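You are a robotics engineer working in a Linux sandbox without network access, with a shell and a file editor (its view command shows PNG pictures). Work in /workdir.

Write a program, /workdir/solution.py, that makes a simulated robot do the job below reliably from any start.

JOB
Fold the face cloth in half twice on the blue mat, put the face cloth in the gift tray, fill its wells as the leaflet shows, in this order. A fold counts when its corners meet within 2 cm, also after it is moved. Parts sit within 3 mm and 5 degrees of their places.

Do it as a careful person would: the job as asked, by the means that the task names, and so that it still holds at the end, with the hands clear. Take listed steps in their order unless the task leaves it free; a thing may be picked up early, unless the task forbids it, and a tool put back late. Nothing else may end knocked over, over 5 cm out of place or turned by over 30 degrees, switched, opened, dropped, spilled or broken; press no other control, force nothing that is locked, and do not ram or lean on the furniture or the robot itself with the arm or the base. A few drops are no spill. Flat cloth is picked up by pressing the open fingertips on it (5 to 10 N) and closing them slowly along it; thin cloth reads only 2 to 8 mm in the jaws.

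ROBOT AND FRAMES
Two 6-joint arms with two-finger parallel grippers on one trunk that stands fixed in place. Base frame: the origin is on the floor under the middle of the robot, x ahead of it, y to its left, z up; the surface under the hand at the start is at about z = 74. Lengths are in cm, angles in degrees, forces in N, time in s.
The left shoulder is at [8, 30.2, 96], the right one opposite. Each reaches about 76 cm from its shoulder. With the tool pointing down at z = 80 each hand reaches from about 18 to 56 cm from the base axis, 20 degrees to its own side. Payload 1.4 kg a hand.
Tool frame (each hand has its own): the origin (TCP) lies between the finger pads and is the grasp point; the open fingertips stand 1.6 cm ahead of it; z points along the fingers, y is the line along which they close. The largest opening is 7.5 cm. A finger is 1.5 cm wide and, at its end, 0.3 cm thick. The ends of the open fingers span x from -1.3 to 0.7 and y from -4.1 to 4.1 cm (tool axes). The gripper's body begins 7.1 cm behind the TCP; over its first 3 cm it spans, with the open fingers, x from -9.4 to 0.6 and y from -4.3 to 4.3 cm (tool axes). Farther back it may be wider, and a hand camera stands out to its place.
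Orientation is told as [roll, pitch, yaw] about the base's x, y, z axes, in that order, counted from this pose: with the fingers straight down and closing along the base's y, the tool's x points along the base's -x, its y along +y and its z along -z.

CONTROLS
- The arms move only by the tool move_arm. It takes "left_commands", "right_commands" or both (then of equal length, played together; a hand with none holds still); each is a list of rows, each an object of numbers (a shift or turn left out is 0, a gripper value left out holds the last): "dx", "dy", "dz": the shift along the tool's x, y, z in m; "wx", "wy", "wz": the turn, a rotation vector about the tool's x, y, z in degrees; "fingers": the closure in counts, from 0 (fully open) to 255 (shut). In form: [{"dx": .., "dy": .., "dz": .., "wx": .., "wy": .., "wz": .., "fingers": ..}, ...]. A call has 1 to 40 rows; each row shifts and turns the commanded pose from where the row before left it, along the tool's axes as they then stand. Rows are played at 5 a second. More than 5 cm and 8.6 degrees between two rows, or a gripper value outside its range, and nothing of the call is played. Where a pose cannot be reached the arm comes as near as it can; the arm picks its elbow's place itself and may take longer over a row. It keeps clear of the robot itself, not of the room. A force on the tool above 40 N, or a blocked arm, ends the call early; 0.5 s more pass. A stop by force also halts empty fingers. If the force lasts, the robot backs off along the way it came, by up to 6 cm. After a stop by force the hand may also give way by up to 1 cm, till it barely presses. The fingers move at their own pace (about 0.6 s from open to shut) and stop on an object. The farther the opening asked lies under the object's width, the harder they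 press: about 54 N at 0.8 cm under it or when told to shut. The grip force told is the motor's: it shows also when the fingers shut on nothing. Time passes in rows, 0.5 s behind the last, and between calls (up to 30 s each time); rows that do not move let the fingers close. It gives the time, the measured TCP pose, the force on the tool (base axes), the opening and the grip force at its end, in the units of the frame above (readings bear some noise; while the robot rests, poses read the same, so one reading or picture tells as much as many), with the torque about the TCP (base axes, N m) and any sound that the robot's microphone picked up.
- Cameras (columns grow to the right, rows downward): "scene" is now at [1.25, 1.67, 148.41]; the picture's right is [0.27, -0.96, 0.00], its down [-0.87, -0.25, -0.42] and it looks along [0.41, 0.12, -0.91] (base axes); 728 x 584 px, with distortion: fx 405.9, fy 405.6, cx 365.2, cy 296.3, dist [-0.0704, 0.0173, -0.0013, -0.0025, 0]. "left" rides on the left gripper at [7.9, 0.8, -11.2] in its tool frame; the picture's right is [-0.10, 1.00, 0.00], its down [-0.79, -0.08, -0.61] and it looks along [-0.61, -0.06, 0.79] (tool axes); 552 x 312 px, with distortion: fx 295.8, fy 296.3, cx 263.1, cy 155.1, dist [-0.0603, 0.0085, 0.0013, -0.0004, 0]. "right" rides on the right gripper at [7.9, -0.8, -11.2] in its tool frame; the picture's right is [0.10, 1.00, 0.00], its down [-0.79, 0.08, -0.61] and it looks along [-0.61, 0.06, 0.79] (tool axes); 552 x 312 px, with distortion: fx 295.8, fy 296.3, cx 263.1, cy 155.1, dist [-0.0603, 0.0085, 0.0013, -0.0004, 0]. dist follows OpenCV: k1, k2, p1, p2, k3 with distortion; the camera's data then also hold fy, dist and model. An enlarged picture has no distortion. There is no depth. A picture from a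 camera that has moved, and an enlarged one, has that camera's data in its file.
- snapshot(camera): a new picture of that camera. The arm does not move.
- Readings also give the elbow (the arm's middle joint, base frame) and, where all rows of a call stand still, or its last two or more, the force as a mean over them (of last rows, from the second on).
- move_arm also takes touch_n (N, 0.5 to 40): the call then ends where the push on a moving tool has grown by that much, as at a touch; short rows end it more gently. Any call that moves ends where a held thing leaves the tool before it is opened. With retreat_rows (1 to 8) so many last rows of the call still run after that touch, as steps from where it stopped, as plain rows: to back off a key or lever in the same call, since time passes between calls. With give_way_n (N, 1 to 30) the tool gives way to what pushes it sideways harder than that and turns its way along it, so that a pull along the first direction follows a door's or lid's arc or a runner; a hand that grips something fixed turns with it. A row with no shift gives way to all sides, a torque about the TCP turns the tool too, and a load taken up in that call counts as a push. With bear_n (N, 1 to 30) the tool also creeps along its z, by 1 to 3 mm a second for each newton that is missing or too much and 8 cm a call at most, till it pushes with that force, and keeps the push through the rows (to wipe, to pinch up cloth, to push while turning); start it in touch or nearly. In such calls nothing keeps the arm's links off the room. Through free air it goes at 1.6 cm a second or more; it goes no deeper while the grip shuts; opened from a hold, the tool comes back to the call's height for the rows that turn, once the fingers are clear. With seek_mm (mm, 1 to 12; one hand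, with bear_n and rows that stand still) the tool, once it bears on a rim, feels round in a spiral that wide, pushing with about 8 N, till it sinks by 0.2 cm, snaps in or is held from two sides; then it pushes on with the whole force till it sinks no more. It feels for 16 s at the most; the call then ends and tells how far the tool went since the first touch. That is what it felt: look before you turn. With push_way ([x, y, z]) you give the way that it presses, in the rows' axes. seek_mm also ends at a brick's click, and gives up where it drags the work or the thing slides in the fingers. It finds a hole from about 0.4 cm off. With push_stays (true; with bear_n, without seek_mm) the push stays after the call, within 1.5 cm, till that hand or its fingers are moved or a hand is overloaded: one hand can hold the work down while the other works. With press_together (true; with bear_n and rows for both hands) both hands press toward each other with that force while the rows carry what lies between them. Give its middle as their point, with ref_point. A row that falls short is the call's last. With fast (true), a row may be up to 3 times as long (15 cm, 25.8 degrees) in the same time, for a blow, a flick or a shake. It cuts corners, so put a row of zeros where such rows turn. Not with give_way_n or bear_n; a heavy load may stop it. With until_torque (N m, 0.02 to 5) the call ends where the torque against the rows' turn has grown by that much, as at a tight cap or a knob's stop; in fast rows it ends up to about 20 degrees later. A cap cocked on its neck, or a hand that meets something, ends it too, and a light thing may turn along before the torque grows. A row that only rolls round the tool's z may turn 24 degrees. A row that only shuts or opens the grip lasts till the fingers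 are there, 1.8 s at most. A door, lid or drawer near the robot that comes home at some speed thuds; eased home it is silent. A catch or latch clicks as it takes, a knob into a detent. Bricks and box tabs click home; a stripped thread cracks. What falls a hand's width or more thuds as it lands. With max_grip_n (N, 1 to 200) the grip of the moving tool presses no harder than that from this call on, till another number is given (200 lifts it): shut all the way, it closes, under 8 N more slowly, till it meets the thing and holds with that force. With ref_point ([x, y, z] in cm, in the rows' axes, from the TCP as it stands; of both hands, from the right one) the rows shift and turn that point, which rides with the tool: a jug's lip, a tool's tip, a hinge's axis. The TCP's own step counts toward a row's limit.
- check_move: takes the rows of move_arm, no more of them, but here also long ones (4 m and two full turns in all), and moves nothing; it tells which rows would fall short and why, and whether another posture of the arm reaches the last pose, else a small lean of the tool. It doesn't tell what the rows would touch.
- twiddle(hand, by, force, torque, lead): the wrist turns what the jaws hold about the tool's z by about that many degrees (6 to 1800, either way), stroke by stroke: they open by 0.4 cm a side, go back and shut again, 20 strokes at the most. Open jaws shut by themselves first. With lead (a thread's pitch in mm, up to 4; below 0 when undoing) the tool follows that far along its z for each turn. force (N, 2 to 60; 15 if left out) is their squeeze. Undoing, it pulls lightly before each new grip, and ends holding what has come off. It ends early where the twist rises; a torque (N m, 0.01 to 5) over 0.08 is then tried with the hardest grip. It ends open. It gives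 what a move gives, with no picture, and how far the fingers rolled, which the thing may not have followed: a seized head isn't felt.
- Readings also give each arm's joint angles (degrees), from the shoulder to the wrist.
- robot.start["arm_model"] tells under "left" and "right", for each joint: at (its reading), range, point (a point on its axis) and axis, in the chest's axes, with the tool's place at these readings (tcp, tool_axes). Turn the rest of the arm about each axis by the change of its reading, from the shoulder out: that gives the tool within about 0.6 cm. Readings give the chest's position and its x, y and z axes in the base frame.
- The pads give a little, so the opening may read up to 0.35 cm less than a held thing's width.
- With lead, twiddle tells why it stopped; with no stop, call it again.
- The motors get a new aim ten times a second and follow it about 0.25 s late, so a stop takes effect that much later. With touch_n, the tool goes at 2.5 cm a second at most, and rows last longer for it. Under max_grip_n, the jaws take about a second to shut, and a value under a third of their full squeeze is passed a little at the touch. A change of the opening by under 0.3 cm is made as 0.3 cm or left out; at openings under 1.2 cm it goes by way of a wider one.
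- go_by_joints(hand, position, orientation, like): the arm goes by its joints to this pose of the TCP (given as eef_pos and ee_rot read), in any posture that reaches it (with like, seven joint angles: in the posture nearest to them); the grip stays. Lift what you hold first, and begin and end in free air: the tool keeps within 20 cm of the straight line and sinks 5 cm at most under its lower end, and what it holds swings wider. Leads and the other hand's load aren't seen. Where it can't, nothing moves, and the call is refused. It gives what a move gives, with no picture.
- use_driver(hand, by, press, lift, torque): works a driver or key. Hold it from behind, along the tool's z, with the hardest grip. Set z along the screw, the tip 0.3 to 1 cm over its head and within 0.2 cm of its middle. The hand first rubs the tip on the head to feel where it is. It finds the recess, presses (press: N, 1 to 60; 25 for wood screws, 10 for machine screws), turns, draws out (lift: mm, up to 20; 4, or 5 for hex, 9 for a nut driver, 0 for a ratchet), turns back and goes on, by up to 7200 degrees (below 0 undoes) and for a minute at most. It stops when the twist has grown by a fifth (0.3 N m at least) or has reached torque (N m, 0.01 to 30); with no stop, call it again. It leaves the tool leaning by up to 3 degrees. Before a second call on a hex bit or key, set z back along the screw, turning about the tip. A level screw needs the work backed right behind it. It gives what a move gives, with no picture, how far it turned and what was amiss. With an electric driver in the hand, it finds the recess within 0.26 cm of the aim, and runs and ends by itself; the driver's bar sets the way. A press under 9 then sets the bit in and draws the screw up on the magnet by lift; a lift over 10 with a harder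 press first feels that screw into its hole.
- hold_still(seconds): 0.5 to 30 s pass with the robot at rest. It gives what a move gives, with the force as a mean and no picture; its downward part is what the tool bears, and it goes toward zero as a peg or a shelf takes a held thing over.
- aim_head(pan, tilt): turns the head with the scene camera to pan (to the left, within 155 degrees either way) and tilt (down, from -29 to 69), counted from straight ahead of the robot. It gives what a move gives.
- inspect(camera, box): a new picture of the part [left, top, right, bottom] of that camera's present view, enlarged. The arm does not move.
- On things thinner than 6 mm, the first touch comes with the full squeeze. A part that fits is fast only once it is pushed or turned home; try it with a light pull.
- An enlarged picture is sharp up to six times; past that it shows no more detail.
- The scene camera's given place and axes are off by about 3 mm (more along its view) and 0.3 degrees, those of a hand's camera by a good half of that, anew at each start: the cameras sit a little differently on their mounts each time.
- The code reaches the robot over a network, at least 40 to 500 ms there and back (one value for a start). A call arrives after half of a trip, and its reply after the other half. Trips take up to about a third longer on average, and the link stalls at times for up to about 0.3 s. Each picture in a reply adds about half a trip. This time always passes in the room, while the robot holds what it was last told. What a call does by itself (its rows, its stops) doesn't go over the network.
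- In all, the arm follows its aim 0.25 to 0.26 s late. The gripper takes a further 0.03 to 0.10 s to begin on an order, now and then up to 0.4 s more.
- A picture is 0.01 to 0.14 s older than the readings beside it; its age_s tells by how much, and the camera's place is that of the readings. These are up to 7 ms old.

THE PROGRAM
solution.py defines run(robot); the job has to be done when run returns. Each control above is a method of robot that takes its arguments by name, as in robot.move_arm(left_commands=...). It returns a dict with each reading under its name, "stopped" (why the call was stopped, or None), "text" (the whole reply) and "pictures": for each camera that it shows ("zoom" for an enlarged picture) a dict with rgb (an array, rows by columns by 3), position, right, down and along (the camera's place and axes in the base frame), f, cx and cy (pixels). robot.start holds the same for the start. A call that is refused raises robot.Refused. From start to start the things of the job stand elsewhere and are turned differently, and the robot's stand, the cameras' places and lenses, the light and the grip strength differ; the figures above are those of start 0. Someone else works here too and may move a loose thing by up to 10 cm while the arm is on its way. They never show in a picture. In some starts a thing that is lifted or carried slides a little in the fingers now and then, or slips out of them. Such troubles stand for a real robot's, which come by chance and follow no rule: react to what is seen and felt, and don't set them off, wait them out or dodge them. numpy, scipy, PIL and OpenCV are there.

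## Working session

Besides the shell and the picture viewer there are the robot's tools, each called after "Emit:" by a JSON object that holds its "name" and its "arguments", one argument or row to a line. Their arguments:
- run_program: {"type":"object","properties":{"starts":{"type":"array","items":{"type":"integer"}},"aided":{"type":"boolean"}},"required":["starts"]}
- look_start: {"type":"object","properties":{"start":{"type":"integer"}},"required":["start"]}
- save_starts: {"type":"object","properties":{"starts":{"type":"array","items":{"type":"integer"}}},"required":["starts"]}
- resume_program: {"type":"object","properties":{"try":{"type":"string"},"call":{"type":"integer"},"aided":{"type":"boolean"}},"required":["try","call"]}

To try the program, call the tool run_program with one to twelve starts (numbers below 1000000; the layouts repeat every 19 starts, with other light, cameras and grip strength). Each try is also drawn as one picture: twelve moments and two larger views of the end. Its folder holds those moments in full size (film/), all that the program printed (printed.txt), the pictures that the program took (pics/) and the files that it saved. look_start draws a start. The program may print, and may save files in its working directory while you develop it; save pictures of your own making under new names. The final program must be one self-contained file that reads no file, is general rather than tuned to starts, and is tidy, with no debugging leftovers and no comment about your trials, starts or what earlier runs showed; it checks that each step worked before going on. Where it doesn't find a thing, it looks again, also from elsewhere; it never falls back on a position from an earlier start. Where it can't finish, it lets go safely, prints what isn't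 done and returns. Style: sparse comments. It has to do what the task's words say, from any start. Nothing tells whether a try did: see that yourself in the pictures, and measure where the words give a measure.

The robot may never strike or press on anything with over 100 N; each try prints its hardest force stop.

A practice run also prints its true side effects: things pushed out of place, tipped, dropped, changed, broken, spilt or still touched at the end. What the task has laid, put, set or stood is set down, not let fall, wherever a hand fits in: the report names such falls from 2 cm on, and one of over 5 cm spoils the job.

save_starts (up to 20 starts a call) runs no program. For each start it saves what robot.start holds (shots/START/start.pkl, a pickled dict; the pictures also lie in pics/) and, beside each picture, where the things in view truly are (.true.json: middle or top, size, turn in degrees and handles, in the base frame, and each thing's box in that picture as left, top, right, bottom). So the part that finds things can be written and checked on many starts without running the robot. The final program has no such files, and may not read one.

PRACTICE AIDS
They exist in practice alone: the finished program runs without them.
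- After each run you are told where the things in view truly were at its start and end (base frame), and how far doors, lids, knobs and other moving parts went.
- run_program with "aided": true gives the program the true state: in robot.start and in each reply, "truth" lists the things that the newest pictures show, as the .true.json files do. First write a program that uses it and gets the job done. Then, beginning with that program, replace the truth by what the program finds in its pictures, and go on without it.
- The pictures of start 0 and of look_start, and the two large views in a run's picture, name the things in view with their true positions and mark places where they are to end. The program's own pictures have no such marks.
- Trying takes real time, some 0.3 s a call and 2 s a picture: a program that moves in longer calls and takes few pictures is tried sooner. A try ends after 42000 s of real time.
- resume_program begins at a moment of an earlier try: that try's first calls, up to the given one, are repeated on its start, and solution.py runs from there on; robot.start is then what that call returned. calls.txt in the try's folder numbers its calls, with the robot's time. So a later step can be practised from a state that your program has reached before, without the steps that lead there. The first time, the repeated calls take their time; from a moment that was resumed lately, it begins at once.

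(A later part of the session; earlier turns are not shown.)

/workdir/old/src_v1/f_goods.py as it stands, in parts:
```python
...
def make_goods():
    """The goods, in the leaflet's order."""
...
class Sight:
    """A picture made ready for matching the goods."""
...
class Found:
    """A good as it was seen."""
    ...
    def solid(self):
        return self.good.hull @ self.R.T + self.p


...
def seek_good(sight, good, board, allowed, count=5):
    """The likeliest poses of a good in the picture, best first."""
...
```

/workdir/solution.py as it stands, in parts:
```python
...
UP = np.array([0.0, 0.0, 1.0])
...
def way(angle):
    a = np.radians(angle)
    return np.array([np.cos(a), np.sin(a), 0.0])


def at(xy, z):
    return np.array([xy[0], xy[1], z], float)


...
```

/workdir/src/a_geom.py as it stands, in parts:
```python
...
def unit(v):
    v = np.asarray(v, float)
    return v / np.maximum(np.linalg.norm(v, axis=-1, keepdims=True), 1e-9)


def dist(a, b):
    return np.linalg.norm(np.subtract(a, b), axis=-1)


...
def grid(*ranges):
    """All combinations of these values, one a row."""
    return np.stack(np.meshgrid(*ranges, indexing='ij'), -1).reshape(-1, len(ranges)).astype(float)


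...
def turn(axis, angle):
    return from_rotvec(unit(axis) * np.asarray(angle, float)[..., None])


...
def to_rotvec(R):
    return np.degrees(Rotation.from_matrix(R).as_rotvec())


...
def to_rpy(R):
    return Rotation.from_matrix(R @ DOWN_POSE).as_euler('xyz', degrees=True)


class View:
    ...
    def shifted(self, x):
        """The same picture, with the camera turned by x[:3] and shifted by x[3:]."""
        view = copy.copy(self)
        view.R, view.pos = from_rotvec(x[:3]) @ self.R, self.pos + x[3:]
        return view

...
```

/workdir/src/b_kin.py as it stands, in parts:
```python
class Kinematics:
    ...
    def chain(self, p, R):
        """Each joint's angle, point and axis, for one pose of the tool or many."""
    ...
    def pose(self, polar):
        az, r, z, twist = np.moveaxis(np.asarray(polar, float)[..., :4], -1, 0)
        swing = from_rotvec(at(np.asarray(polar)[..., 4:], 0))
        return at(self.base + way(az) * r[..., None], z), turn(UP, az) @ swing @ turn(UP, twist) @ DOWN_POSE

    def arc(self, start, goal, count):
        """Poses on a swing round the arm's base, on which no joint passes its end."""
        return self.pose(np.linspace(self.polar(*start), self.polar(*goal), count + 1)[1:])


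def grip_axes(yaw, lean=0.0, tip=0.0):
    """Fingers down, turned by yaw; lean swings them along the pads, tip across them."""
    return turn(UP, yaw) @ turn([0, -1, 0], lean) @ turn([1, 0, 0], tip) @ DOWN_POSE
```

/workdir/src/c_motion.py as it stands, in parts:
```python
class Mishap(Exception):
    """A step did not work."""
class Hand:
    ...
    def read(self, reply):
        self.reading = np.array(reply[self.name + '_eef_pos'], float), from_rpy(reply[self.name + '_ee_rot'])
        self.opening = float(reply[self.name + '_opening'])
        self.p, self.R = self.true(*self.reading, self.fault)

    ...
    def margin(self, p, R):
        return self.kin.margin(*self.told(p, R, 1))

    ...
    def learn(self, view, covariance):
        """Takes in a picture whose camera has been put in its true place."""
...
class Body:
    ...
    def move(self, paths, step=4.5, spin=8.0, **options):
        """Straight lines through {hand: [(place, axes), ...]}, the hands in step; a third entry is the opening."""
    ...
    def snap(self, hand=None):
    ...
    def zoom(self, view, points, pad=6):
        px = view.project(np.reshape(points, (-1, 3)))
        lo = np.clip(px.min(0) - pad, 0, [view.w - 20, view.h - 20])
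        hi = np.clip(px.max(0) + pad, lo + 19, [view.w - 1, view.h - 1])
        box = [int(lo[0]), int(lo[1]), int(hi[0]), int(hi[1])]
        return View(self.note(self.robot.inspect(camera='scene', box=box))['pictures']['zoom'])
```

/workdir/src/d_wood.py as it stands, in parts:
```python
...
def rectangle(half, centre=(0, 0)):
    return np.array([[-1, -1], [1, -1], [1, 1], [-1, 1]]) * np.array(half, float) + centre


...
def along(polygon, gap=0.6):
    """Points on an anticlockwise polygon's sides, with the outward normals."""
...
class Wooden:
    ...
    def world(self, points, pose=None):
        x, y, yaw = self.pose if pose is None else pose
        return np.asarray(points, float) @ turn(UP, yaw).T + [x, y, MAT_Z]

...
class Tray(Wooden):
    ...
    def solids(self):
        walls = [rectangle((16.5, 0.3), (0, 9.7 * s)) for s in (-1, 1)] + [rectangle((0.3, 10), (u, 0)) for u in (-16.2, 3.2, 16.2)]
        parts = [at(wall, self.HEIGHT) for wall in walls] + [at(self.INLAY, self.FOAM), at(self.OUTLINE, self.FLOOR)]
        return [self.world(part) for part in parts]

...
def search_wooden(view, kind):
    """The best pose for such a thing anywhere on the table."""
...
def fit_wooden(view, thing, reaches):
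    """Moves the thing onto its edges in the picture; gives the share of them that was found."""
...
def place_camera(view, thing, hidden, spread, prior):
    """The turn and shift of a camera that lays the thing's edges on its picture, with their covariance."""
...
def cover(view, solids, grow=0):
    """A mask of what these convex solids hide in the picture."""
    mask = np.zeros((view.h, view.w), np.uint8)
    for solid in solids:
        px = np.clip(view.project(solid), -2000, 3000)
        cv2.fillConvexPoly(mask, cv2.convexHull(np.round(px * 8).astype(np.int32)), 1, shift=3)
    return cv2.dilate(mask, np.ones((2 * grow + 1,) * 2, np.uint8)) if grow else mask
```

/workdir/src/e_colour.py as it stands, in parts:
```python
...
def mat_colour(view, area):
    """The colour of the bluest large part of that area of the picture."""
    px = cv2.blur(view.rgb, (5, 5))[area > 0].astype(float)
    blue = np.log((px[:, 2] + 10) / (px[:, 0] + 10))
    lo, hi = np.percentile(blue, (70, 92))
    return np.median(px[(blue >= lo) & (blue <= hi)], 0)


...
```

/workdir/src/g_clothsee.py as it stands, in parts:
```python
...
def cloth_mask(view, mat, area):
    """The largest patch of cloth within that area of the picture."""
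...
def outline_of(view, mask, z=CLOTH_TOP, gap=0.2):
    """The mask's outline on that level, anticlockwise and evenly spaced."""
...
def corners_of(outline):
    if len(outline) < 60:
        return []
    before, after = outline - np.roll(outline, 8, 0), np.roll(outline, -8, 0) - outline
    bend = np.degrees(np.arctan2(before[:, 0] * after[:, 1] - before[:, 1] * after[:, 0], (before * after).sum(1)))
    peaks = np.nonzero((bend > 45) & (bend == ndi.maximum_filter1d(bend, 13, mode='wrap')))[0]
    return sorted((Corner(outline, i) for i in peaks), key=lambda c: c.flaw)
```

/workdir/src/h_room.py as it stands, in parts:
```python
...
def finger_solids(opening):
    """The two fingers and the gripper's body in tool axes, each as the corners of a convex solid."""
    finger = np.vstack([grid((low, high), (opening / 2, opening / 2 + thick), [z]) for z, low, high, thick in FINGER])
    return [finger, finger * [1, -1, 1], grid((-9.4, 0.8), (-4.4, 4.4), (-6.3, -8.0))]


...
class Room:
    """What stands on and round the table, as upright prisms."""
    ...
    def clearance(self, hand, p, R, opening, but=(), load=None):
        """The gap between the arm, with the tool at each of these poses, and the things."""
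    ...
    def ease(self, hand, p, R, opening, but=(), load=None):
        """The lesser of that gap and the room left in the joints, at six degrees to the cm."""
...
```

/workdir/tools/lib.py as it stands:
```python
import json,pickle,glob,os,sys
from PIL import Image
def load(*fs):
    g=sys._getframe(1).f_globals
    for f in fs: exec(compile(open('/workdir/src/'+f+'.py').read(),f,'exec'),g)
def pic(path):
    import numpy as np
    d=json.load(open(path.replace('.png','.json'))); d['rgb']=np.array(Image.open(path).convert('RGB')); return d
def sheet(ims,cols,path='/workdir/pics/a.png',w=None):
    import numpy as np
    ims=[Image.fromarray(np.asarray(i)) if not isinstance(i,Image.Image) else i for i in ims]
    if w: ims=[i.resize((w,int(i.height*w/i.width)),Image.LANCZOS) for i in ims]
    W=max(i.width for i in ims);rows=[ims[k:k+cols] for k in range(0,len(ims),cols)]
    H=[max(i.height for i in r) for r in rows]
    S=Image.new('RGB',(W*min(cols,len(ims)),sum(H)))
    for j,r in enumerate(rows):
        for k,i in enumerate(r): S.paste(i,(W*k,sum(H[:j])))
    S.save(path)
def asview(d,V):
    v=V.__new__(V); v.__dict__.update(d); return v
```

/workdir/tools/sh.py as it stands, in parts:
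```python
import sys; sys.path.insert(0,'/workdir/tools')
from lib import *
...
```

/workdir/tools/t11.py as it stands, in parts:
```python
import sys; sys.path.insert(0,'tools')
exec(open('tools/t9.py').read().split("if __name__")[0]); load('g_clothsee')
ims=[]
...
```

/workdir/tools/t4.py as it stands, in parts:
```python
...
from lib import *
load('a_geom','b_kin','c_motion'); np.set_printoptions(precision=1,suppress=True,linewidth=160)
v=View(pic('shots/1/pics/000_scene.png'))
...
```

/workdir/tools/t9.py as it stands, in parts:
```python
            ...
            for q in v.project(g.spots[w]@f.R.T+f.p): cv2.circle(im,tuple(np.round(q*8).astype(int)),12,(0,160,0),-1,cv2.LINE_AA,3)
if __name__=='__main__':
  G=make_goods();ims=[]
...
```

```bash
cd /workdir; cat exp/survey.py; cat > src/i_worker.py <<'E'


class Worker(Body):
    """The robot at the table: what it has seen there, and its ways between the things."""
    PARKED = {'left': (102, 33, 99, 0, 0, 0), 'right': (-35, 24, 98, 0, 0, 0)}
    GAZE = (24, 58)

    def __init__(self, robot):
        super().__init__(robot)
        self.room = Room()
        self.view = self.mat = self.tray = self.board = None

    def raised(self, hand, pose, z):
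        """That pose, lifted to at least z and drawn in as far as the arm needs for it."""
        polar = hand.kin.polar(*pose)
        if polar[2] >= z:
            return pose
        x = grid(np.arange(0, 12, 1.5), np.arange(0, 31, 10))
        x = x[np.argsort(x[:, 0] + x[:, 1] / 5)]
        polar[2] = z
        p, R = hand.kin.pose(polar - x[:, :1] * [0, 1, 0, 0, 0, 0] - x[:, 1:] * [0, 0, 0, 0, 0, 1])
        best = np.minimum(hand.margin(p, R), 2.5).argmax()
        return p[best], R[best]

    def route(self, hand, p, R, but=()):
        """Up, round and down to this pose, just high enough to clear everything."""
        for z in np.arange(MAT_Z + 4, MAT_Z + 27, 1.5):
            start, goal = self.raised(hand, hand.aim, z), self.raised(hand, (p, R), z)
            places, axes = hand.kin.arc(start, goal, 48)
            load = None if hand.load is None else hand.load.points
            gaps = self.room.clearance(hand, places, axes, hand.opening, but, load)
            if gaps.min() > 1.5 or gaps.min() > min(gaps[0], gaps[-1]) - 0.2 and z > MAT_Z + 12:
                break
        count = 1 + int(max(dist(start[0], goal[0]) / 12, np.linalg.norm(to_rotvec(start[1].T @ goal[1])) / 24,
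                            abs(hand.kin.polar(*start)[3] - hand.kin.polar(*goal)[3]) / 24))
        path = [start] * (start is not hand.aim) + list(zip(*hand.kin.arc(start, goal, count)))
        return path + [(p, R)] * int(goal[0][2] > p[2] + 0.01)

    def travel(self, hand, p, R, but=(), **options):
        return self.move({hand: self.route(hand, p, R, but)}, **options)

    def park(self, *hands):
        paths = {hand: self.route(hand, *hand.kin.pose(self.PARKED[hand.name])) for hand in hands or self.hands
                 if dist(hand.p, hand.kin.pose(self.PARKED[hand.name])[0]) > 3}
        if paths:
            length = max(map(len, paths.values()))
            self.move({hand: path + path[-1:] * (length - len(path)) for hand, path in paths.items()})

    def look(self, gaze=GAZE):
        self.robot.aim_head(pan=gaze[0], tilt=gaze[1])
        self.view = self.snap()
        self.mat = mat_colour(self.view, cover(self.view, [at(rectangle((18, 35), (42, 20)), MAT_Z)]))

    def find_wooden(self, kind, known=None):
        for thing in [copy.copy(known)] * (known is not None) + [None]:
            thing = thing or search_wooden(self.snap(), kind)
            if fit_wooden(self.zoom(self.view, thing.box(), 10), thing, (10, 6, 4, 3, 2)) > 0.45:
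                return thing
        raise Mishap('the %s is not to be seen' % kind.__name__.lower())

    def find_tray(self):
        self.tray = self.find_wooden(Tray, self.tray)
        self.room.put('tray', self.tray.solids())
        back = max(59.0, self.tray.box()[:, 0].max() + 2)
        self.room.put('leaflet', [at(rectangle((15, 45), (back + 15 + step / 3, 10)), MAT_Z + step + 6) for step in (0, 6, 12, 18, 24)])

    def find_board(self):
        self.board = self.find_wooden(Board, self.board)
        self.room.put('board', [self.board.box()])

    def fingers_in(self, view, hand, more=()):
        return cover(view, [solid @ hand.R.T + hand.p for solid in finger_solids(hand.opening)] + list(more), 5)

    def sight_tray(self, hand, view, hidden):
        """Puts a hand camera's picture in its true place by the tray in it; None if the tray is not where it was."""
        spread = 2.5 if len(hand.looks) > 1 else 7.5
        placed = place_camera(view, self.tray, hidden, spread, np.array([0.8 * spread] * 3 + [0.27 * spread] * 3))
        if placed is None or placed[2] < 60 or placed[3] < 0.55:
            return None
        return view.shifted(placed[0]), placed[1]

    def calibrate(self, hand):
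        """Looks at the tray with the wrist turned three ways, and more if a look fails."""
        x = grid(np.arange(-180, 180, 15), np.arange(-10, 41, 10), (-20, 0, 20), (22, 26, 30, 34), (2, 8))
        R = grip_axes(*x[:, :3].T)
        gaze = R @ unit([-0.55, 0, 0.84])
        p = self.tray.world(x[:, 4:] * [1, 0, 0]) - gaze * x[:, 3:4] - R @ CAMERA
        fit = np.nonzero((p[:, 2] > MAT_Z + 9) & (self.room.ease(hand, p, R, 7.5) > 1.9))[0]
        roll = hand.kin.chain(p[fit], R[fit])[0][:, 5]
        cost = x[fit, 3] / 8 + 3 * gaze[fit, 2] + abs(x[fit, 2]) / 60 - x[fit, 4] / 12
        for wanted in (-70, 0, 70, 35, -35):
            if len(hand.looks) >= 3 or not len(fit):
                break
            best = fit[np.argmin(cost + abs(roll - wanted) / 20)]
            self.travel(hand, p[best], R[best])
            view = self.snap(hand)
            placed = self.sight_tray(hand, view, self.fingers_in(view, hand))
            if placed:
                hand.learn(*placed)
        self.park(hand)
        if len(hand.looks) < 2:
            hand.looks.clear()
            raise Mishap('the %s camera did not make out the tray' % hand.name)
E
cat > tools/fake.py <<'E'
"""Offline stand-in: a Worker filled from a saved survey, with no robot behind it."""
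import sys; sys.path.insert(0,'/workdir/tools')
exec(open('/workdir/tools/t9.py').read().split("if __name__")[0])
load('b_kin','c_motion','g_clothsee','h_room','i_worker')
GOODS=make_goods()
class Robot:
    def __init__(s,n): s.start=pickle.load(open(f'/workdir/shots/{n}/start.pkl','rb'));s.rows=0;s.calls=0
    def move_arm(s,left_commands=None,right_commands=None,**k):
        s.calls+=1;s.rows+=len(left_commands or right_commands);out={'stopped':None}
        for r in (left_commands or [])+(right_commands or []):
            assert np.linalg.norm([r.get(k,0) for k in('dx','dy','dz')])<.05 and np.linalg.norm([r.get(k,0) for k in('wx','wy','wz')])<8.6,r
        for h in s.w.hands: out.update({h.name+'_eef_pos':h.order[0],h.name+'_ee_rot':to_rpy(h.order[1]),h.name+'_opening':max(h.width,.4)})
        return out
def worker(n):
    d=pickle.load(open(f'/workdir/data/survey{n}.pkl','rb'));r=Robot(n);w=r.w=Worker(r);w.d=d
    w.view=asview(d['scene'],View);w.mat=mat_colour(w.view,cover(w.view,[at(rectangle((18,35),(42,20)),74)]))
    w.find_wooden=lambda kind,known=None:kind(d['wood'][kind is Board]);w.find_tray();w.find_board()
    f='/workdir/data/found%d.pkl'%n
    if not os.path.exists(f):
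        S=Sight(asview(d['goods'],View),w.mat,at(w.board.pose,74));o={}
        for g in GOODS:
            x=seek_good(S,g,w.board,lambda p:(p[:,0]>12)&(p[:,0]<58)&(p[:,1]<82)&(p[:,1]>24))[0];o[g.name]=(x.p,x.R,x.score,x.rest,x.x)
        pickle.dump(o,open(f,'wb'))
    w.found={}
    for g in GOODS:
        p,R,s,rest,x=pickle.load(open(f,'rb'))[g.name];w.found[g.name]=F=Found(g,p,R,s);F.rest,F.x=rest,x;w.room.put(g.name,[F.solid()])
    return w
if __name__=='__main__':
  for n in range(19):
    w=worker(n);t=time.time();w.park();w.snap=lambda h=None:None;w.fingers_in=lambda *a:None;o=[]
    for h in w.hands:
        def st(hand,view,hid):
            cam=hand.p+hand.R@CAMERA;hand.looks.append(0);o.append('%s r%d d%d z%d'%(hand.name[0],hand.kin.chain(hand.p,hand.R)[0][5],dist(cam,w.tray.world([8,0,0])),cam[2]-74))
        w.sight_tray=st;w.calibrate(h)
    print(n,*o,sep=' | ',end=' ');print(w.robot.rows,'%.1fs'%(time.time()-t))
E
python3 tools/fake.py
```

```text
def run(robot):
    b=body(robot);L,R=b.hands
    tr={}
    for h,az,r,z in((L,102,33,99),(R,-35,24,98)):
        a0=heading(h.p[:2]-h.kin.base);r0=dist(h.p[:2],h.kin.base)
        tr[h]=[(at(h.kin.base,h.p[2]+(z-h.p[2])*t)+way(a0+(az-a0)*t)*(r0+(r-r0)*t),grip_axes(az*t)) for t in np.linspace(0,1,7)[1:]]
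    b.move(tr,step=4.5,spin=8.4);show(b,'park')
    b.head(24,58);sc=b.snap('scene');T=b.seen['truth']
    out={'truth':T,'scene':sc.__dict__}
    out['goods']=b.zoom(sc,[[16,24,74],[58,24,80],[16,76,74],[58,76,80]]).__dict__
    for t in T:
        if 'centre' not in t or t['name'] in('gift set leaflet','goods board'): continue
        c=np.array(t['centre']);r={'gift tray':16,'face cloth':14}.get(t['name'],5)
        out[t['name']]=b.zoom(sc,[c+[x*r,y*r*(.8 if r==16 else 1),0] for x in(-1,1) for y in(-1,1)],pad=8).__dict__
    pickle.dump(out,open('survey.pkl','wb'));print(rt(),time.time())
0 | l r-79 d26 z22 | l r0 d29 z18 | l r67 d26 z22 | r r-71 d25 z18 | r r-4 d25 z21 | r r69 d28 z23 153 0.5s
1 | l r-68 d26 z22 | l r4 d26 z18 | l r78 d25 z22 | r r-68 d25 z21 | r r-5 d26 z23 | r r65 d26 z23 151 0.6s
2 | l r-69 d25 z21 | l r0 d28 z23 | l r64 d26 z23 | r r-73 d26 z23 | r r-2 d25 z21 | r r69 d26 z23 151 0.7s
3 | l r-71 d29 z23 | l r-7 d29 z18 | l r66 d29 z22 | r r-69 d26 z23 | r r1 d26 z23 | r r73 d26 z23 151 0.5s
4 | l r-67 d25 z20 | l r-3 d28 z18 | l r66 d26 z20 | r r-67 d26 z23 | r r3 d25 z23 | r r74 d26 z23 152 0.6s
5 | l r-74 d26 z22 | l r-1 d26 z18 | l r71 d25 z22 | r r-73 d26 z23 | r r-2 d25 z21 | r r68 d26 z23 155 0.6s
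6 | l r-69 d30 z20 | l r-8 d29 z17 | l r72 d30 z20 | r r-74 d25 z23 | r r-3 d25 z23 | r r67 d26 z23 154 0.9s
7 | l r-69 d25 z20 | l r-5 d28 z18 | l r79 d26 z22 | r r-66 d25 z23 | r r4 d25 z23 | r r75 d26 z23 153 0.6s
8 | l r-64 d30 z23 | l r7 d30 z17 | l r72 d33 z23 | r r-74 d26 z23 | r r-2 d25 z23 | r r68 d26 z23 153 0.5s
9 | l r-69 d26 z23 | l r-1 d25 z21 | l r70 d26 z22 | r r-67 d25 z23 | r r3 d26 z21 | r r74 d26 z23 151 0.6s
10 | l r-68 d25 z20 | l r-7 d30 z18 | l r65 d25 z20 | r r-76 d26 z22 | r r-3 d26 z18 | r r69 d26 z22 149 0.5s
11 | l r-80 d25 z22 | l r0 d28 z18 | l r66 d25 z22 | r r-66 d26 z23 | r r3 d25 z23 | r r74 d26 z23 155 0.7s
12 | l r-69 d25 z22 | l r2 d26 z18 | l r75 d25 z22 | r r-67 d26 z22 | r r5 d25 z18 | r r70 d29 z21 149 0.5s
13 | l r-76 d26 z22 | l r-2 d32 z21 | l r70 d29 z22 | r r-70 d26 z23 | r r0 d26 z23 | r r70 d26 z23 157 0.6s
14 | l r-66 d25 z20 | l r-3 d28 z18 | l r66 d25 z20 | r r-68 d26 z23 | r r2 d26 z23 | r r73 d26 z23 152 0.9s
15 | l r-68 d25 z18 | l r-2 d25 z18 | l r70 d26 z22 | r r-69 d26 z23 | r r2 d26 z21 | r r73 d26 z23 148 0.7s
16 | l r-65 d26 z22 | l r7 d26 z18 | l r63 d26 z22 | r r-68 d25 z21 | r r-5 d25 z23 | r r64 d26 z23 148 0.6s
17 | l r-70 d25 z22 | l r2 d25 z21 | l r68 d26 z18 | r r-67 d26 z23 | r r3 d26 z23 | r r74 d25 z23 152 0.7s
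18 | l r-68 d26 z22 | l r5 d26 z18 | l r78 d26 z22 | r r-68 d25 z21 | r r-5 d26 z23 | r r65 d26 z23 152 0.7s
```

```bash
cd /workdir; cat > tools/t15.py <<'E'
exec(open('/workdir/tools/fake.py').read().split("if __name__")[0])
def tilted(yaw,lean,toward,tip): return turn(way(toward+90),-np.asarray(tip,float))@grip_axes(yaw,lean)
for n in range(19):
    w=worker(n);d=w.d;z=asview(d['face cloth'],View);c=T(d,'face cloth')['centre']
    area=cover(z,[at(rectangle((19,19),(41,c[1])),74)])&(1-cover(z,[w.tray.box(),w.board.box()],2))
    C=corners_of(outline_of(z,cloth_mask(z,w.mat,area)))[:2];C.sort(key=lambda q:q.p[1]);o=[]
    leans=np.array([0,10,20,30,40.])
    for h,q,yaw in((w.right,C[0],C[0].ahead),(w.left,C[1],C[1].behind)):
        inward=yaw-90*h.side;R=tilted(yaw,leans,inward,0)
        p=at(q.p,74.1)+way(yaw)*2+way(inward)*1.15-R@FINGERTIP
        o.append('%s yaw%4d %s'%(h.name[0],yaw,w.room.ease(h,p,R,4.1).clip(-1,3)))
    x0=26 if n not in(10,12) else 28
    x=grid(np.arange(x0,36,1.5),np.arange(0,36,.75),np.arange(-18,19,6));t=time.time()
    O=at(x[:,:2],74);A=way(x[:,2]);Lf=way(x[:,2]+90)
    sheet_=along(rectangle((8.5,13.8),(8.5,0)),1.5)[0]
    g=w.room.gap(O[:,None]+A[:,None]*sheet_[:,:1]+Lf[:,None]*sheet_[:,1:],far=5.);keep=g>min(1.5,g.max()-.5);x,O,A,Lf,g=x[keep],O[keep],A[keep],Lf[keep],g[keep]
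    E=[]
    for h in w.hands:
        e=[]
        for lean in(10,20,30):
            R=tilted(x[:,2]-90*h.side,lean,x[:,2],25)
            e.append([w.room.ease(h,O+A*a+UP*zz+Lf*h.side*11.8-R@FINGERTIP,R,.4) for a,zz in((0,28.5),(15.5,10),(3.2,2))])
        E.append(np.array(e))
    tot=np.minimum(np.minimum(E[0].min(1).max(0),E[1].min(1).max(0)),2)+np.minimum(g,3)/3-abs(x[:,2])/60;b=tot.argmax()
    print(n,*o,x[b],'g%.1f'%g[b],'L',E[0][:,:,b].min(1),'R',E[1][:,:,b].min(1),E[1][1,:,b],'%.1f'%(time.time()-t))
E
python3 tools/t15.py
```

```text
Traceback (most recent call last):
  File "/workdir/tools/t15.py", line 1, in <module>
    exec(open('/workdir/tools/fake.py').read().split("if __name__")[0])
    ~~~~^^^^^^^^^^^^^^^^^^^^^^^^^^^^^^^^^^^^^^^^^^^^^^^^^^^^^^^^^^^^^^^
  File "<string>", line 3
    exec(open('/workdir/tools/t9.py').read().split("
                                                   ^
SyntaxError: unterminated string literal (detected at line 3)
```

```bash
cd /workdir; sed -i '1s/.*/exec(open("\/workdir\/tools\/fake.py").read().split("\\nif __name__")[0])/' tools/t15.py; python3 tools/t15.py
```

```text
0 r yaw  21 [-1.  -1.  -1.   0.7  2.4] l yaw -83 [ 3.   3.   2.7  0.4 -0.8] [29.  18.8  0. ] g3.4 L [2.  2.2 0.7] R [2.5 3.  3.2] [3.6 3.6 3. ] 1.2
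1 r yaw  22 [3.  3.  3.  2.1 0.7] l yaw -78 [3.  3.  3.  2.1 1.4] [29.  14.2  0. ] g3.7 L [ 2.2  0.5 -1.6] R [2.9 3.  3. ] [3.6 3.6 3. ] 2.5
2 r yaw  19 [-1.  -1.  -0.6 -0.7 -0.7] l yaw -82 [3.  3.  3.  3.  2.4] [32.  27.8  6. ] g2.4 L [ 1.8 -0.  -2.1] R [-4.2 -1.1  1.8] [-0.1 -1.1  2.2] 0.8
3 r yaw   9 [3.  3.  3.  2.1 1.8] l yaw-108 [3.  3.  3.  2.3 1.2] [35. 12.  0.] g2.9 L [2.3 1.7 1.3] R [3.  2.2 1.8] [3.6 3.6 2.2] 0.8
4 r yaw  13 [-0.2 -0.2 -0.2 -0.3 -0.4] l yaw -98 [3.  3.  3.  3.  2.4] [29.  10.5  0. ] g3.0 L [2.3 0.5 0.3] R [2.9 3.  3.2] [3.6 3.6 3. ] 1.0
5 r yaw 109 [ 1.2  2.   1.7  1.1 -0.4] l yaw-100 [3.  3.  3.  3.  2.4] [35.  18.8  0. ] g3.1 L [3.6 2.6 1.8] R [1.8 2.6 1.9] [3.6 3.6 2.6] 0.7
6 r yaw  36 [ 0.2  3.   3.   2.1 -0.4] l yaw -78 [3.  3.  3.  2.1 0.8] [29.   8.2  0. ] g3.6 L [2.3 0.9 1.1] R [2.9 2.8 2.3] [3.6 3.6 2.8] 1.1
7 r yaw  43 [1.8 1.3 0.9 0.5 0.2] l yaw -75 [ 3.   3.   3.   2.1 -0.4] [29.  11.2  0. ] g3.7 L [2.5 2.  1.1] R [2.9 3.  2.3] [3.6 3.6 3. ] 1.1
8 r yaw  15 [ 3.   3.   2.5  1.  -0.1] l yaw -91 [ 3.   1.5 -0.4 -1.  -1. ] [29.  6.  0.] g3.5 L [2.9 2.7 1.6] R [2.9 3.  2.3] [3.6 3.6 3. ] 1.1
9 r yaw  27 [-1.  -0.3  0.7  0.3  0.1] l yaw -82 [ 3.   3.   3.   2.1 -0.4] [35.  25.5  0. ] g2.6 L [ 2.1  0.5 -1.3] R [-3.2  0.3  1.9] [0.4 0.3 2.6] 0.4
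10 r yaw   0 [-1.  -1.   0.4  0.7  0.5] l yaw-117 [ 1.3  0.6 -0.3 -1.  -1. ] [35.5 27.   0. ] g2.4 L [ 1.6  0.  -1.8] R [-4.5 -1.2  1.8] [-0.8 -1.2  2.2] 0.5
11 r yaw  45 [-1.   0.3  3.   2.4  1.6] l yaw -76 [ 1.6  1.3  0.9  0.5 -0.1] [29.   9.8  0. ] g3.4 L [2.8 2.1 1.9] R [2.9 2.8 2.3] [3.6 3.6 2.8] 1.2
12 r yaw  40 [-1.  -1.  -1.  -0.8 -0.4] l yaw -77 [ 3.   3.   3.   1.3 -1. ] [31. 27.  6.] g3.2 L [ 2.   0.  -2.1] R [-3.1  0.1  2.1] [0.8 0.1 2.8] 0.4
13 r yaw  -6 [ 3.   3.   2.6  1.  -0.1] l yaw -85 [3.  3.  3.  3.  2.4] [29.   7.5  0. ] g3.4 L [2.9 2.4 2. ] R [2.9 2.8 2.3] [3.6 3.6 2.8] 0.7
14 r yaw  12 [2.9 3.  3.  3.  2.4] l yaw -93 [3.  3.  3.  3.  2.4] [29.  9.  0.] g3.5 L [2.9 2.2 1.5] R [2.9 2.9 2.3] [3.6 3.6 2.9] 1.8
15 r yaw   1 [-0.5 -1.  -1.  -1.  -1. ] l yaw-108 [ 2.9  1.5 -0.5 -0.2 -1. ] [29.  21.8  0. ] g3.3 L [ 2.1  1.1 -1.2] R [1.3 2.8 2.1] [3.6 3.6 2.8] 0.9
16 r yaw  32 [0.6 3.  3.  2.1 0.8] l yaw -87 [ 3.   1.5  1.1  0.3 -1. ] [29.  13.5  0. ] g3.1 L [2.2 1.9 1.8] R [2.9 3.  3.2] [3.6 3.6 3. ] 0.6
17 r yaw  28 [-1.  -1.  -1.   2.2  1.5] l yaw -94 [ 3.   2.9  1.9  0.9 -0.3] [29.  23.2  0. ] g3.6 L [ 2.3  0.3 -2.1] R [0.2 2.8 2.3] [3.6 3.6 2.8] 0.9
18 r yaw  36 [-1.   1.7  1.2  0.8  0.4] l yaw -83 [3.  3.  2.8 2.3 1.9] [35. 15.  0.] g2.7 L [2.6 2.2 1.2] R [2.8 2.2 1.8] [3.6 3.6 2.2] 0.4
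```

```bash
cd /workdir; cat > tools/t16.py <<'E'
import sys; sys.path.insert(0,'tools')
exec(open('tools/t9.py').read().split("if __name__")[0])
sheet([pickle.load(open(f'data/survey{n}.pkl','rb'))['face cloth']['rgb'][60:520] for n in (2,5,12,13,15,4)],3,w=500)
E
python3 tools/t16.py
```

```text
(no output)
```

View /workdir/pics/a.png

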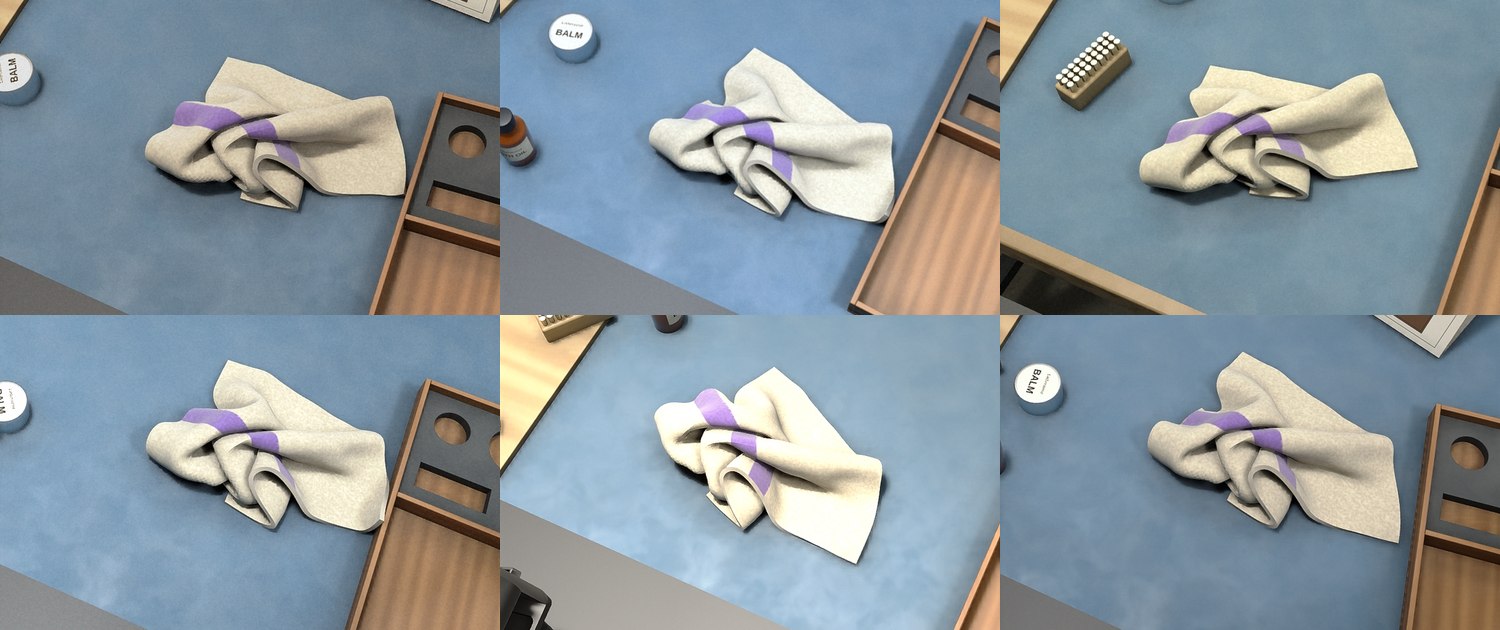

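```bash
cd /workdir; cat exp/e4.py; cat runs/007_start8/printed.txt runs/008_start8/printed.txt runs/010_start8/printed.txt | cut -c1-170
```

```text
def run(robot):
    b=body(robot);L,R=b.hands
    sc=b.snap('scene');box=[[22,-9,74],[22,26,74],[44,-9,74],[44,26,74]]
    C=corners(b)
    def both(pts,tip,**k):
        Rr,Rl=turn([0,1,0],-tip)@grip_axes(90,30),turn([0,1,0],-tip)@grip_axes(-90,20)
        b.move({L:[([x+2.2,19+2.4*f,z],Rl) for x,z,f in pts],R:[([x,-5+2.2*f,z],Rr) for x,z,f in pts]},**k);show(b,str(pts[-1])+rt())
    both([(46,81,0),(39,85,.5)],10,step=2)
    both([(32,81,1),(27.5,77,1)],25,step=2)
    b.zoom(sc,box);b.snap('left');b.snap('right')
    b.jaws([L,R],3);show(b,'open')
    b.snap('left');b.snap('right')
    both([(25,81,1),(25,88,1)],15,step=2)
    b.move({L:[([22,48,98],grip_axes(0))],R:[([25,-25,96],grip_axes(0))]});show(b,'end'+rt())
    b.zoom(sc,box)
    C=corners(b)
    e=(C[0]+C[3])/2;f=(C[1]+C[2])/2;d=unit(at(f-e,0));n=np.cross(UP,d)
    mid=e+n*6
    Rg=pinch(b,L,mid+d*3,heading(d),5.5,lean=0,flip=True)
    p=L.aim_p.copy()
    b.move({L:[(p+d*3+UP*5,Rg)]},step=1.5);show(b,'up')
    b.snap('left');b.zoom(sc,box)
    b.move({L:[(p+d*10.5+UP*9,Rg)]},step=1.5);show(b,'up')
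    R2=turn(n,25)@Rg
    b.move({L:[(p+d*17+UP*6,R2),(at(f+n*6-d*2.5,77.8),R2)]},step=1.5);show(b,'down')
    b.snap('left');b.zoom(sc,box)
    b.jaws([L],3.5);show(b,'open');b.snap('left')
    b.move({L:[(L.aim_p+d*2+UP*4,R2),(L.aim_p+UP*12,Rg)]},step=2);show(b,'up')
    b.snap('left')
    b.move({L:[([25,40,96],grip_axes(0))]});show(b,'end'+rt())
    b.zoom(sc,box)
['stopped', 'text', 'time', 'left_eef_pos', 'left_ee_rot', 'left_force', 'left_ft_torque', 'left_opening', 'left_gripper_force', 'left_joint angles', 'left_elbow', 'right
(25, 101) t=30 l [ 24.8  18.8 101.3] e[-0.2 -0.2  0.3] Fz0.0 op0.42 r [ 24.8  -5.  101.2] e[-0.2  0.   0.2] Fz2.1 op0.34  
      C [[26.0,22.0,76.5],[23.1,-3.7,74.5],[25.6,-6.8,99.0],[25.8,20.2,100.0]] open 0.11 top 101.3 
(29, 97) t=31 l [28.8 18.9 97.3] e[-0.2 -0.1  0.3] Fz2.0 op0.42 r [28.8 -5.  97.1] e[-0.2 -0.   0.1] Fz-0.4 op0.34  
      C [[26.0,22.7,74.3],[25.6,-4.5,74.4],[29.5,-6.8,95.1],[29.8,20.2,96.0]] open 0.17 top 97.3 
(34, 92) t=33 l [33.8 18.9 92.2] e[-0.2 -0.1  0.2] Fz-1.1 op0.42 r [33.7 -5.  92. ] e[-0.3 -0.   0. ] Fz0.1 op0.34  
      C [[26.2,22.8,74.3],[25.6,-4.6,74.4],[34.3,-6.8,90.0],[34.7,20.3,91.0]] open 0.34 top 92.3 
(38, 88) t=34 l [37.8 19.  88.1] e[-0.2 -0.   0.1] Fz-0.6 op0.42 r [37.7 -4.9 88. ] e[-0.3  0.1  0. ] Fz0.3 op0.34  
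      C [[26.3,22.8,74.3],[25.6,-4.6,74.4],[38.4,-6.7,86.0],[38.7,20.3,87.0]] open 0.49 top 88.3 
(50, 76) t=38 l [49.7 19.1 76.1] e[-0.3  0.1  0.1] Fz3.3 op0.42 r [49.6 -4.6 76.3] e[-0.4  0.4  0.3] Fz5.0 op0.34  
      C [[26.7,23.0,74.3],[25.6,-4.6,74.4],[50.3,-6.3,74.3],[50.7,20.3,75.0]] open 0.91 top 76.3 
open t=45 l [50.  18.9 76.2] e[ 0.  -0.1  0.2] Fz1.8 op3.02 r [49.7 -4.5 76.4] e[-0.3  0.5  0.4] Fz0.6 op2.94  
      C [[26.7,23.0,74.3],[25.6,-4.6,74.4],[50.8,-6.6,74.4],[51.5,20.2,75.2]] open 0.95 top 76.1 
(51, 84) t=46 l [50.8 19.1 83.8] e[-0.2  0.1 -0.2] Fz-1.9 op3.02 r [50.7 -4.7 83.7] e[-0.3  0.3 -0.3] Fz-1.4 op2.94  
      C [[26.7,22.9,74.3],[25.6,-4.6,74.4],[51.8,-6.7,74.4],[53.7,20.4,74.5]] open 0.97 top 75.2 
end t=49 l [21.7 47.8 98.1] e[-0.3 -0.2  0.1] Fz-1.4 op3.02 r [ 25.2 -25.   96. ] e[ 0.2  0.  -0. ] Fz0.4 op2.94  
      C [[26.7,22.9,74.3],[25.6,-4.6,74.4],[51.8,-6.7,74.4],[53.7,20.4,74.5]] open 0.97 top 75.2 
(39, 85, 0.5)real 164 t=41 l [41.2 19.9 84.9] e[-0.  -0.3 -0.1] Fz-2.3 op0.42 r [38.8 -3.9 84.4] e[-0.2 -0.  -0.6] Fz-0.5 op0.34  
      C [[26.5,22.9,74.3],[25.6,-4.6,74.4],[39.8,-5.7,82.3],[42.2,21.4,84.1]] open 0.6 top 85.2 
(27.5, 77, 1)real 185 t=43 l [29.8 20.9 77.1] e[ 0.1 -0.5  0.1] Fz3.8 op0.42 r [27.7 -2.7 76.8] e[ 0.2  0.1 -0.2] Fz0.9 op0.34  
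      C [[26.1,22.9,74.3],[25.1,-4.6,74.4],[29.5,-4.6,75.2],[31.1,22.5,76.7]] open 0.51 top 77.6 
open t=45 l [29.7 21.1 77. ] e[ 0.  -0.3  0. ] Fz1.4 op3.02 r [28.2 -2.6 77. ] e[ 0.7  0.2 -0. ] Fz4.3 op3.02  
      C [[26.2,22.9,74.3],[24.7,-4.5,74.5],[27.4,-4.3,77.8],[28.5,21.8,78.9]] open 0.52 top 78.9 
(25, 88, 1)real 233 t=48 l [27.3 21.4 88. ] e[ 0.1 -0.   0. ] Fz-0.6 op3.02 r [25.1 -3.3 87.3] e[ 0.1 -0.5 -0.7] Fz-2.2 op3.05  
      C [[26.2,22.9,74.3],[24.4,-4.5,74.4],[25.4,-4.6,75.5],[26.5,22.8,75.4]] open 0.51 top 75.7 
endreal 240 t=51 l [21.9 47.9 97.8] e[-0.1 -0.1 -0.2] Fz-0.9 op3.02 r [ 25.2 -25.5  95.4] e[ 0.2 -0.5 -0.6] Fz-1.0 op3.05  
      C [[26.2,22.9,74.3],[24.4,-4.5,74.4],[25.4,-4.6,75.5],[26.5,22.8,75.4]] open 0.51 top 75.7 
bear t=58 l [31.9 22.  76.7] e[-0.2 -0.3 -0.9] Fz0.1 op5.52 r [ 25.2 -25.5  95.4] e[ 0.2 -0.5 -0.6] Fz-1.5 op3.05  
      C [[26.2,22.9,74.3],[24.4,-4.5,74.4],[25.4,-4.6,75.5],[26.5,22.8,75.4]] open 0.51 top 75.7 
head pan, tilt: [10.0, 62.0]
closed t=61 l [31.7 19.6 76. ] e[-0.2  0.1 -0.7] Fz6.9 op0.0 r [ 25.2 -25.5  95.4] e[ 0.2 -0.5 -0.6] Fz-0.2 op3.05  
      C [[26.5,22.3,74.3],[24.4,-4.5,74.4],[25.4,-4.7,75.5],[27.0,22.0,75.3]] open 0.5 top 75.7 
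head pan, tilt: [10.0, 62.0] real 283
up t=62 l [31.7 16.6 80.6] e[-0.   0.  -0.4] Fz-2.4 op0.0 r [ 25.2 -25.5  95.4] e[ 0.2 -0.5 -0.6] Fz-0.1 op3.05  
      C [[26.2,22.6,74.3],[24.4,-4.5,74.4],[25.4,-4.7,75.5],[26.5,22.5,75.4]] open 0.51 top 75.7 
up t=65 l [31.4  9.1 84.9] e[ 0.1  0.1 -0.2] Fz1.0 op0.0 r [ 25.2 -25.5  95.4] e[ 0.2 -0.5 -0.6] Fz-0.2 op3.05  
      C [[26.2,22.6,74.3],[24.4,-4.5,74.4],[25.4,-4.7,75.5],[26.5,22.5,75.4]] open 0.51 top 75.7 
down t=68 l [31.3 -2.5 77.8] e[ 0.2 -0.2  0. ] Fz0.5 op0.0 r [ 25.2 -25.5  95.4] e[ 0.2 -0.5 -0.6] Fz0.4 op3.05  
      C [[26.2,22.6,74.3],[24.4,-4.5,74.4],[25.4,-4.7,75.5],[26.5,22.5,75.4]] open 0.51 top 75.7 
open t=70 l [31.1 -2.5 77.8] e[ 0.1 -0.1 -0. ] Fz0.4 op3.5 r [ 25.3 -25.5  95.4] e[ 0.3 -0.5 -0.6] Fz-0.4 op3.05  
      C [[26.2,22.6,74.3],[24.4,-4.5,74.4],[25.4,-4.7,75.5],[26.5,22.5,75.4]] open 0.51 top 75.7 
up t=71 l [31.3 -3.2 78.9] e[0. 0. 0.] Fz0.6 op3.5 r [ 25.3 -25.5  95.4] e[ 0.3 -0.5 -0.6] Fz-0.4 op3.05  ['left hand out of reach, approached as far as the arm can']
      C [[26.2,22.6,74.3],[24.4,-4.5,74.4],[25.4,-4.7,75.5],[26.5,22.5,75.4]] open 0.51 top 75.7 
endreal 332 t=75 l [24.6 40.1 96.5] e[-0.4  0.1  0.5] Fz-2.3 op3.5 r [ 25.3 -25.5  95.4] e[ 0.3 -0.5 -0.6] Fz0.1 op3.05  
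      C [[26.2,22.6,74.3],[24.4,-4.5,74.4],[25.4,-4.7,75.5],[26.5,22.5,75.4]] open 0.51 top 75.7 
bear want z 75.8 t=59 l [29.3 22.2 75.8] Fz12.2 op3.5  
      C [[26.3,22.9,74.3],[24.4,-4.5,74.4],[25.4,-4.6,75.5],[26.7,22.7,75.4]] open 0.51 top 75.7 
closed real 121 t=67 l [28.7 21.1 76. ] Fz11.7 op0.39  
      C [[26.2,22.7,74.2],[24.3,-4.2,74.4],[24.9,-3.5,75.5],[26.8,22.8,75.1]] open 0.49 top 76.1 
up t=68 l [29.2 17.7 80.5] Fz-1.6 op0.36  
      C [[27.5,20.3,78.9],[24.3,-4.2,74.4],[24.9,-3.5,75.5],[27.4,19.4,79.0]] open 0.45 top 80.1 
up t=71 l [28.9 10.1 85.6] Fz-0.7 op0.36  
      C [[27.6,12.8,84.3],[24.3,-4.2,74.4],[24.9,-3.5,75.5],[27.3,12.0,84.0]] open 0.35 top 85.1 
down t=75 l [28.  -2.2 77.7] Fz0.6 op0.34  ['left hand out of reach, approached as far as the arm can']
      C [[27.0,-0.3,77.2],[24.3,-4.2,74.4],[24.8,-3.6,75.5],[27.0,0.3,76.3]] open 0.28 top 77.9 
open t=81 l [28.1 -2.2 77.7] Fz0.5 op3.05  
      C [[27.0,0.3,77.5],[24.3,-4.2,74.4],[24.8,-3.5,75.4],[26.5,-2.3,77.3]] open 0.28 top 78.5 
up t=83 l [27.9 -4.1 85.5] Fz-1.0 op3.05  
      C [[26.2,-1.0,77.1],[24.3,-4.2,74.4],[24.8,-3.5,75.3],[26.6,-2.9,76.6]] open 0.28 top 77.1 
endreal 280 t=86  
      C [[26.2,-1.0,77.1],[24.3,-4.2,74.4],[24.8,-3.5,75.3],[26.6,-2.9,76.6]] open 0.28 top 77.1 
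```

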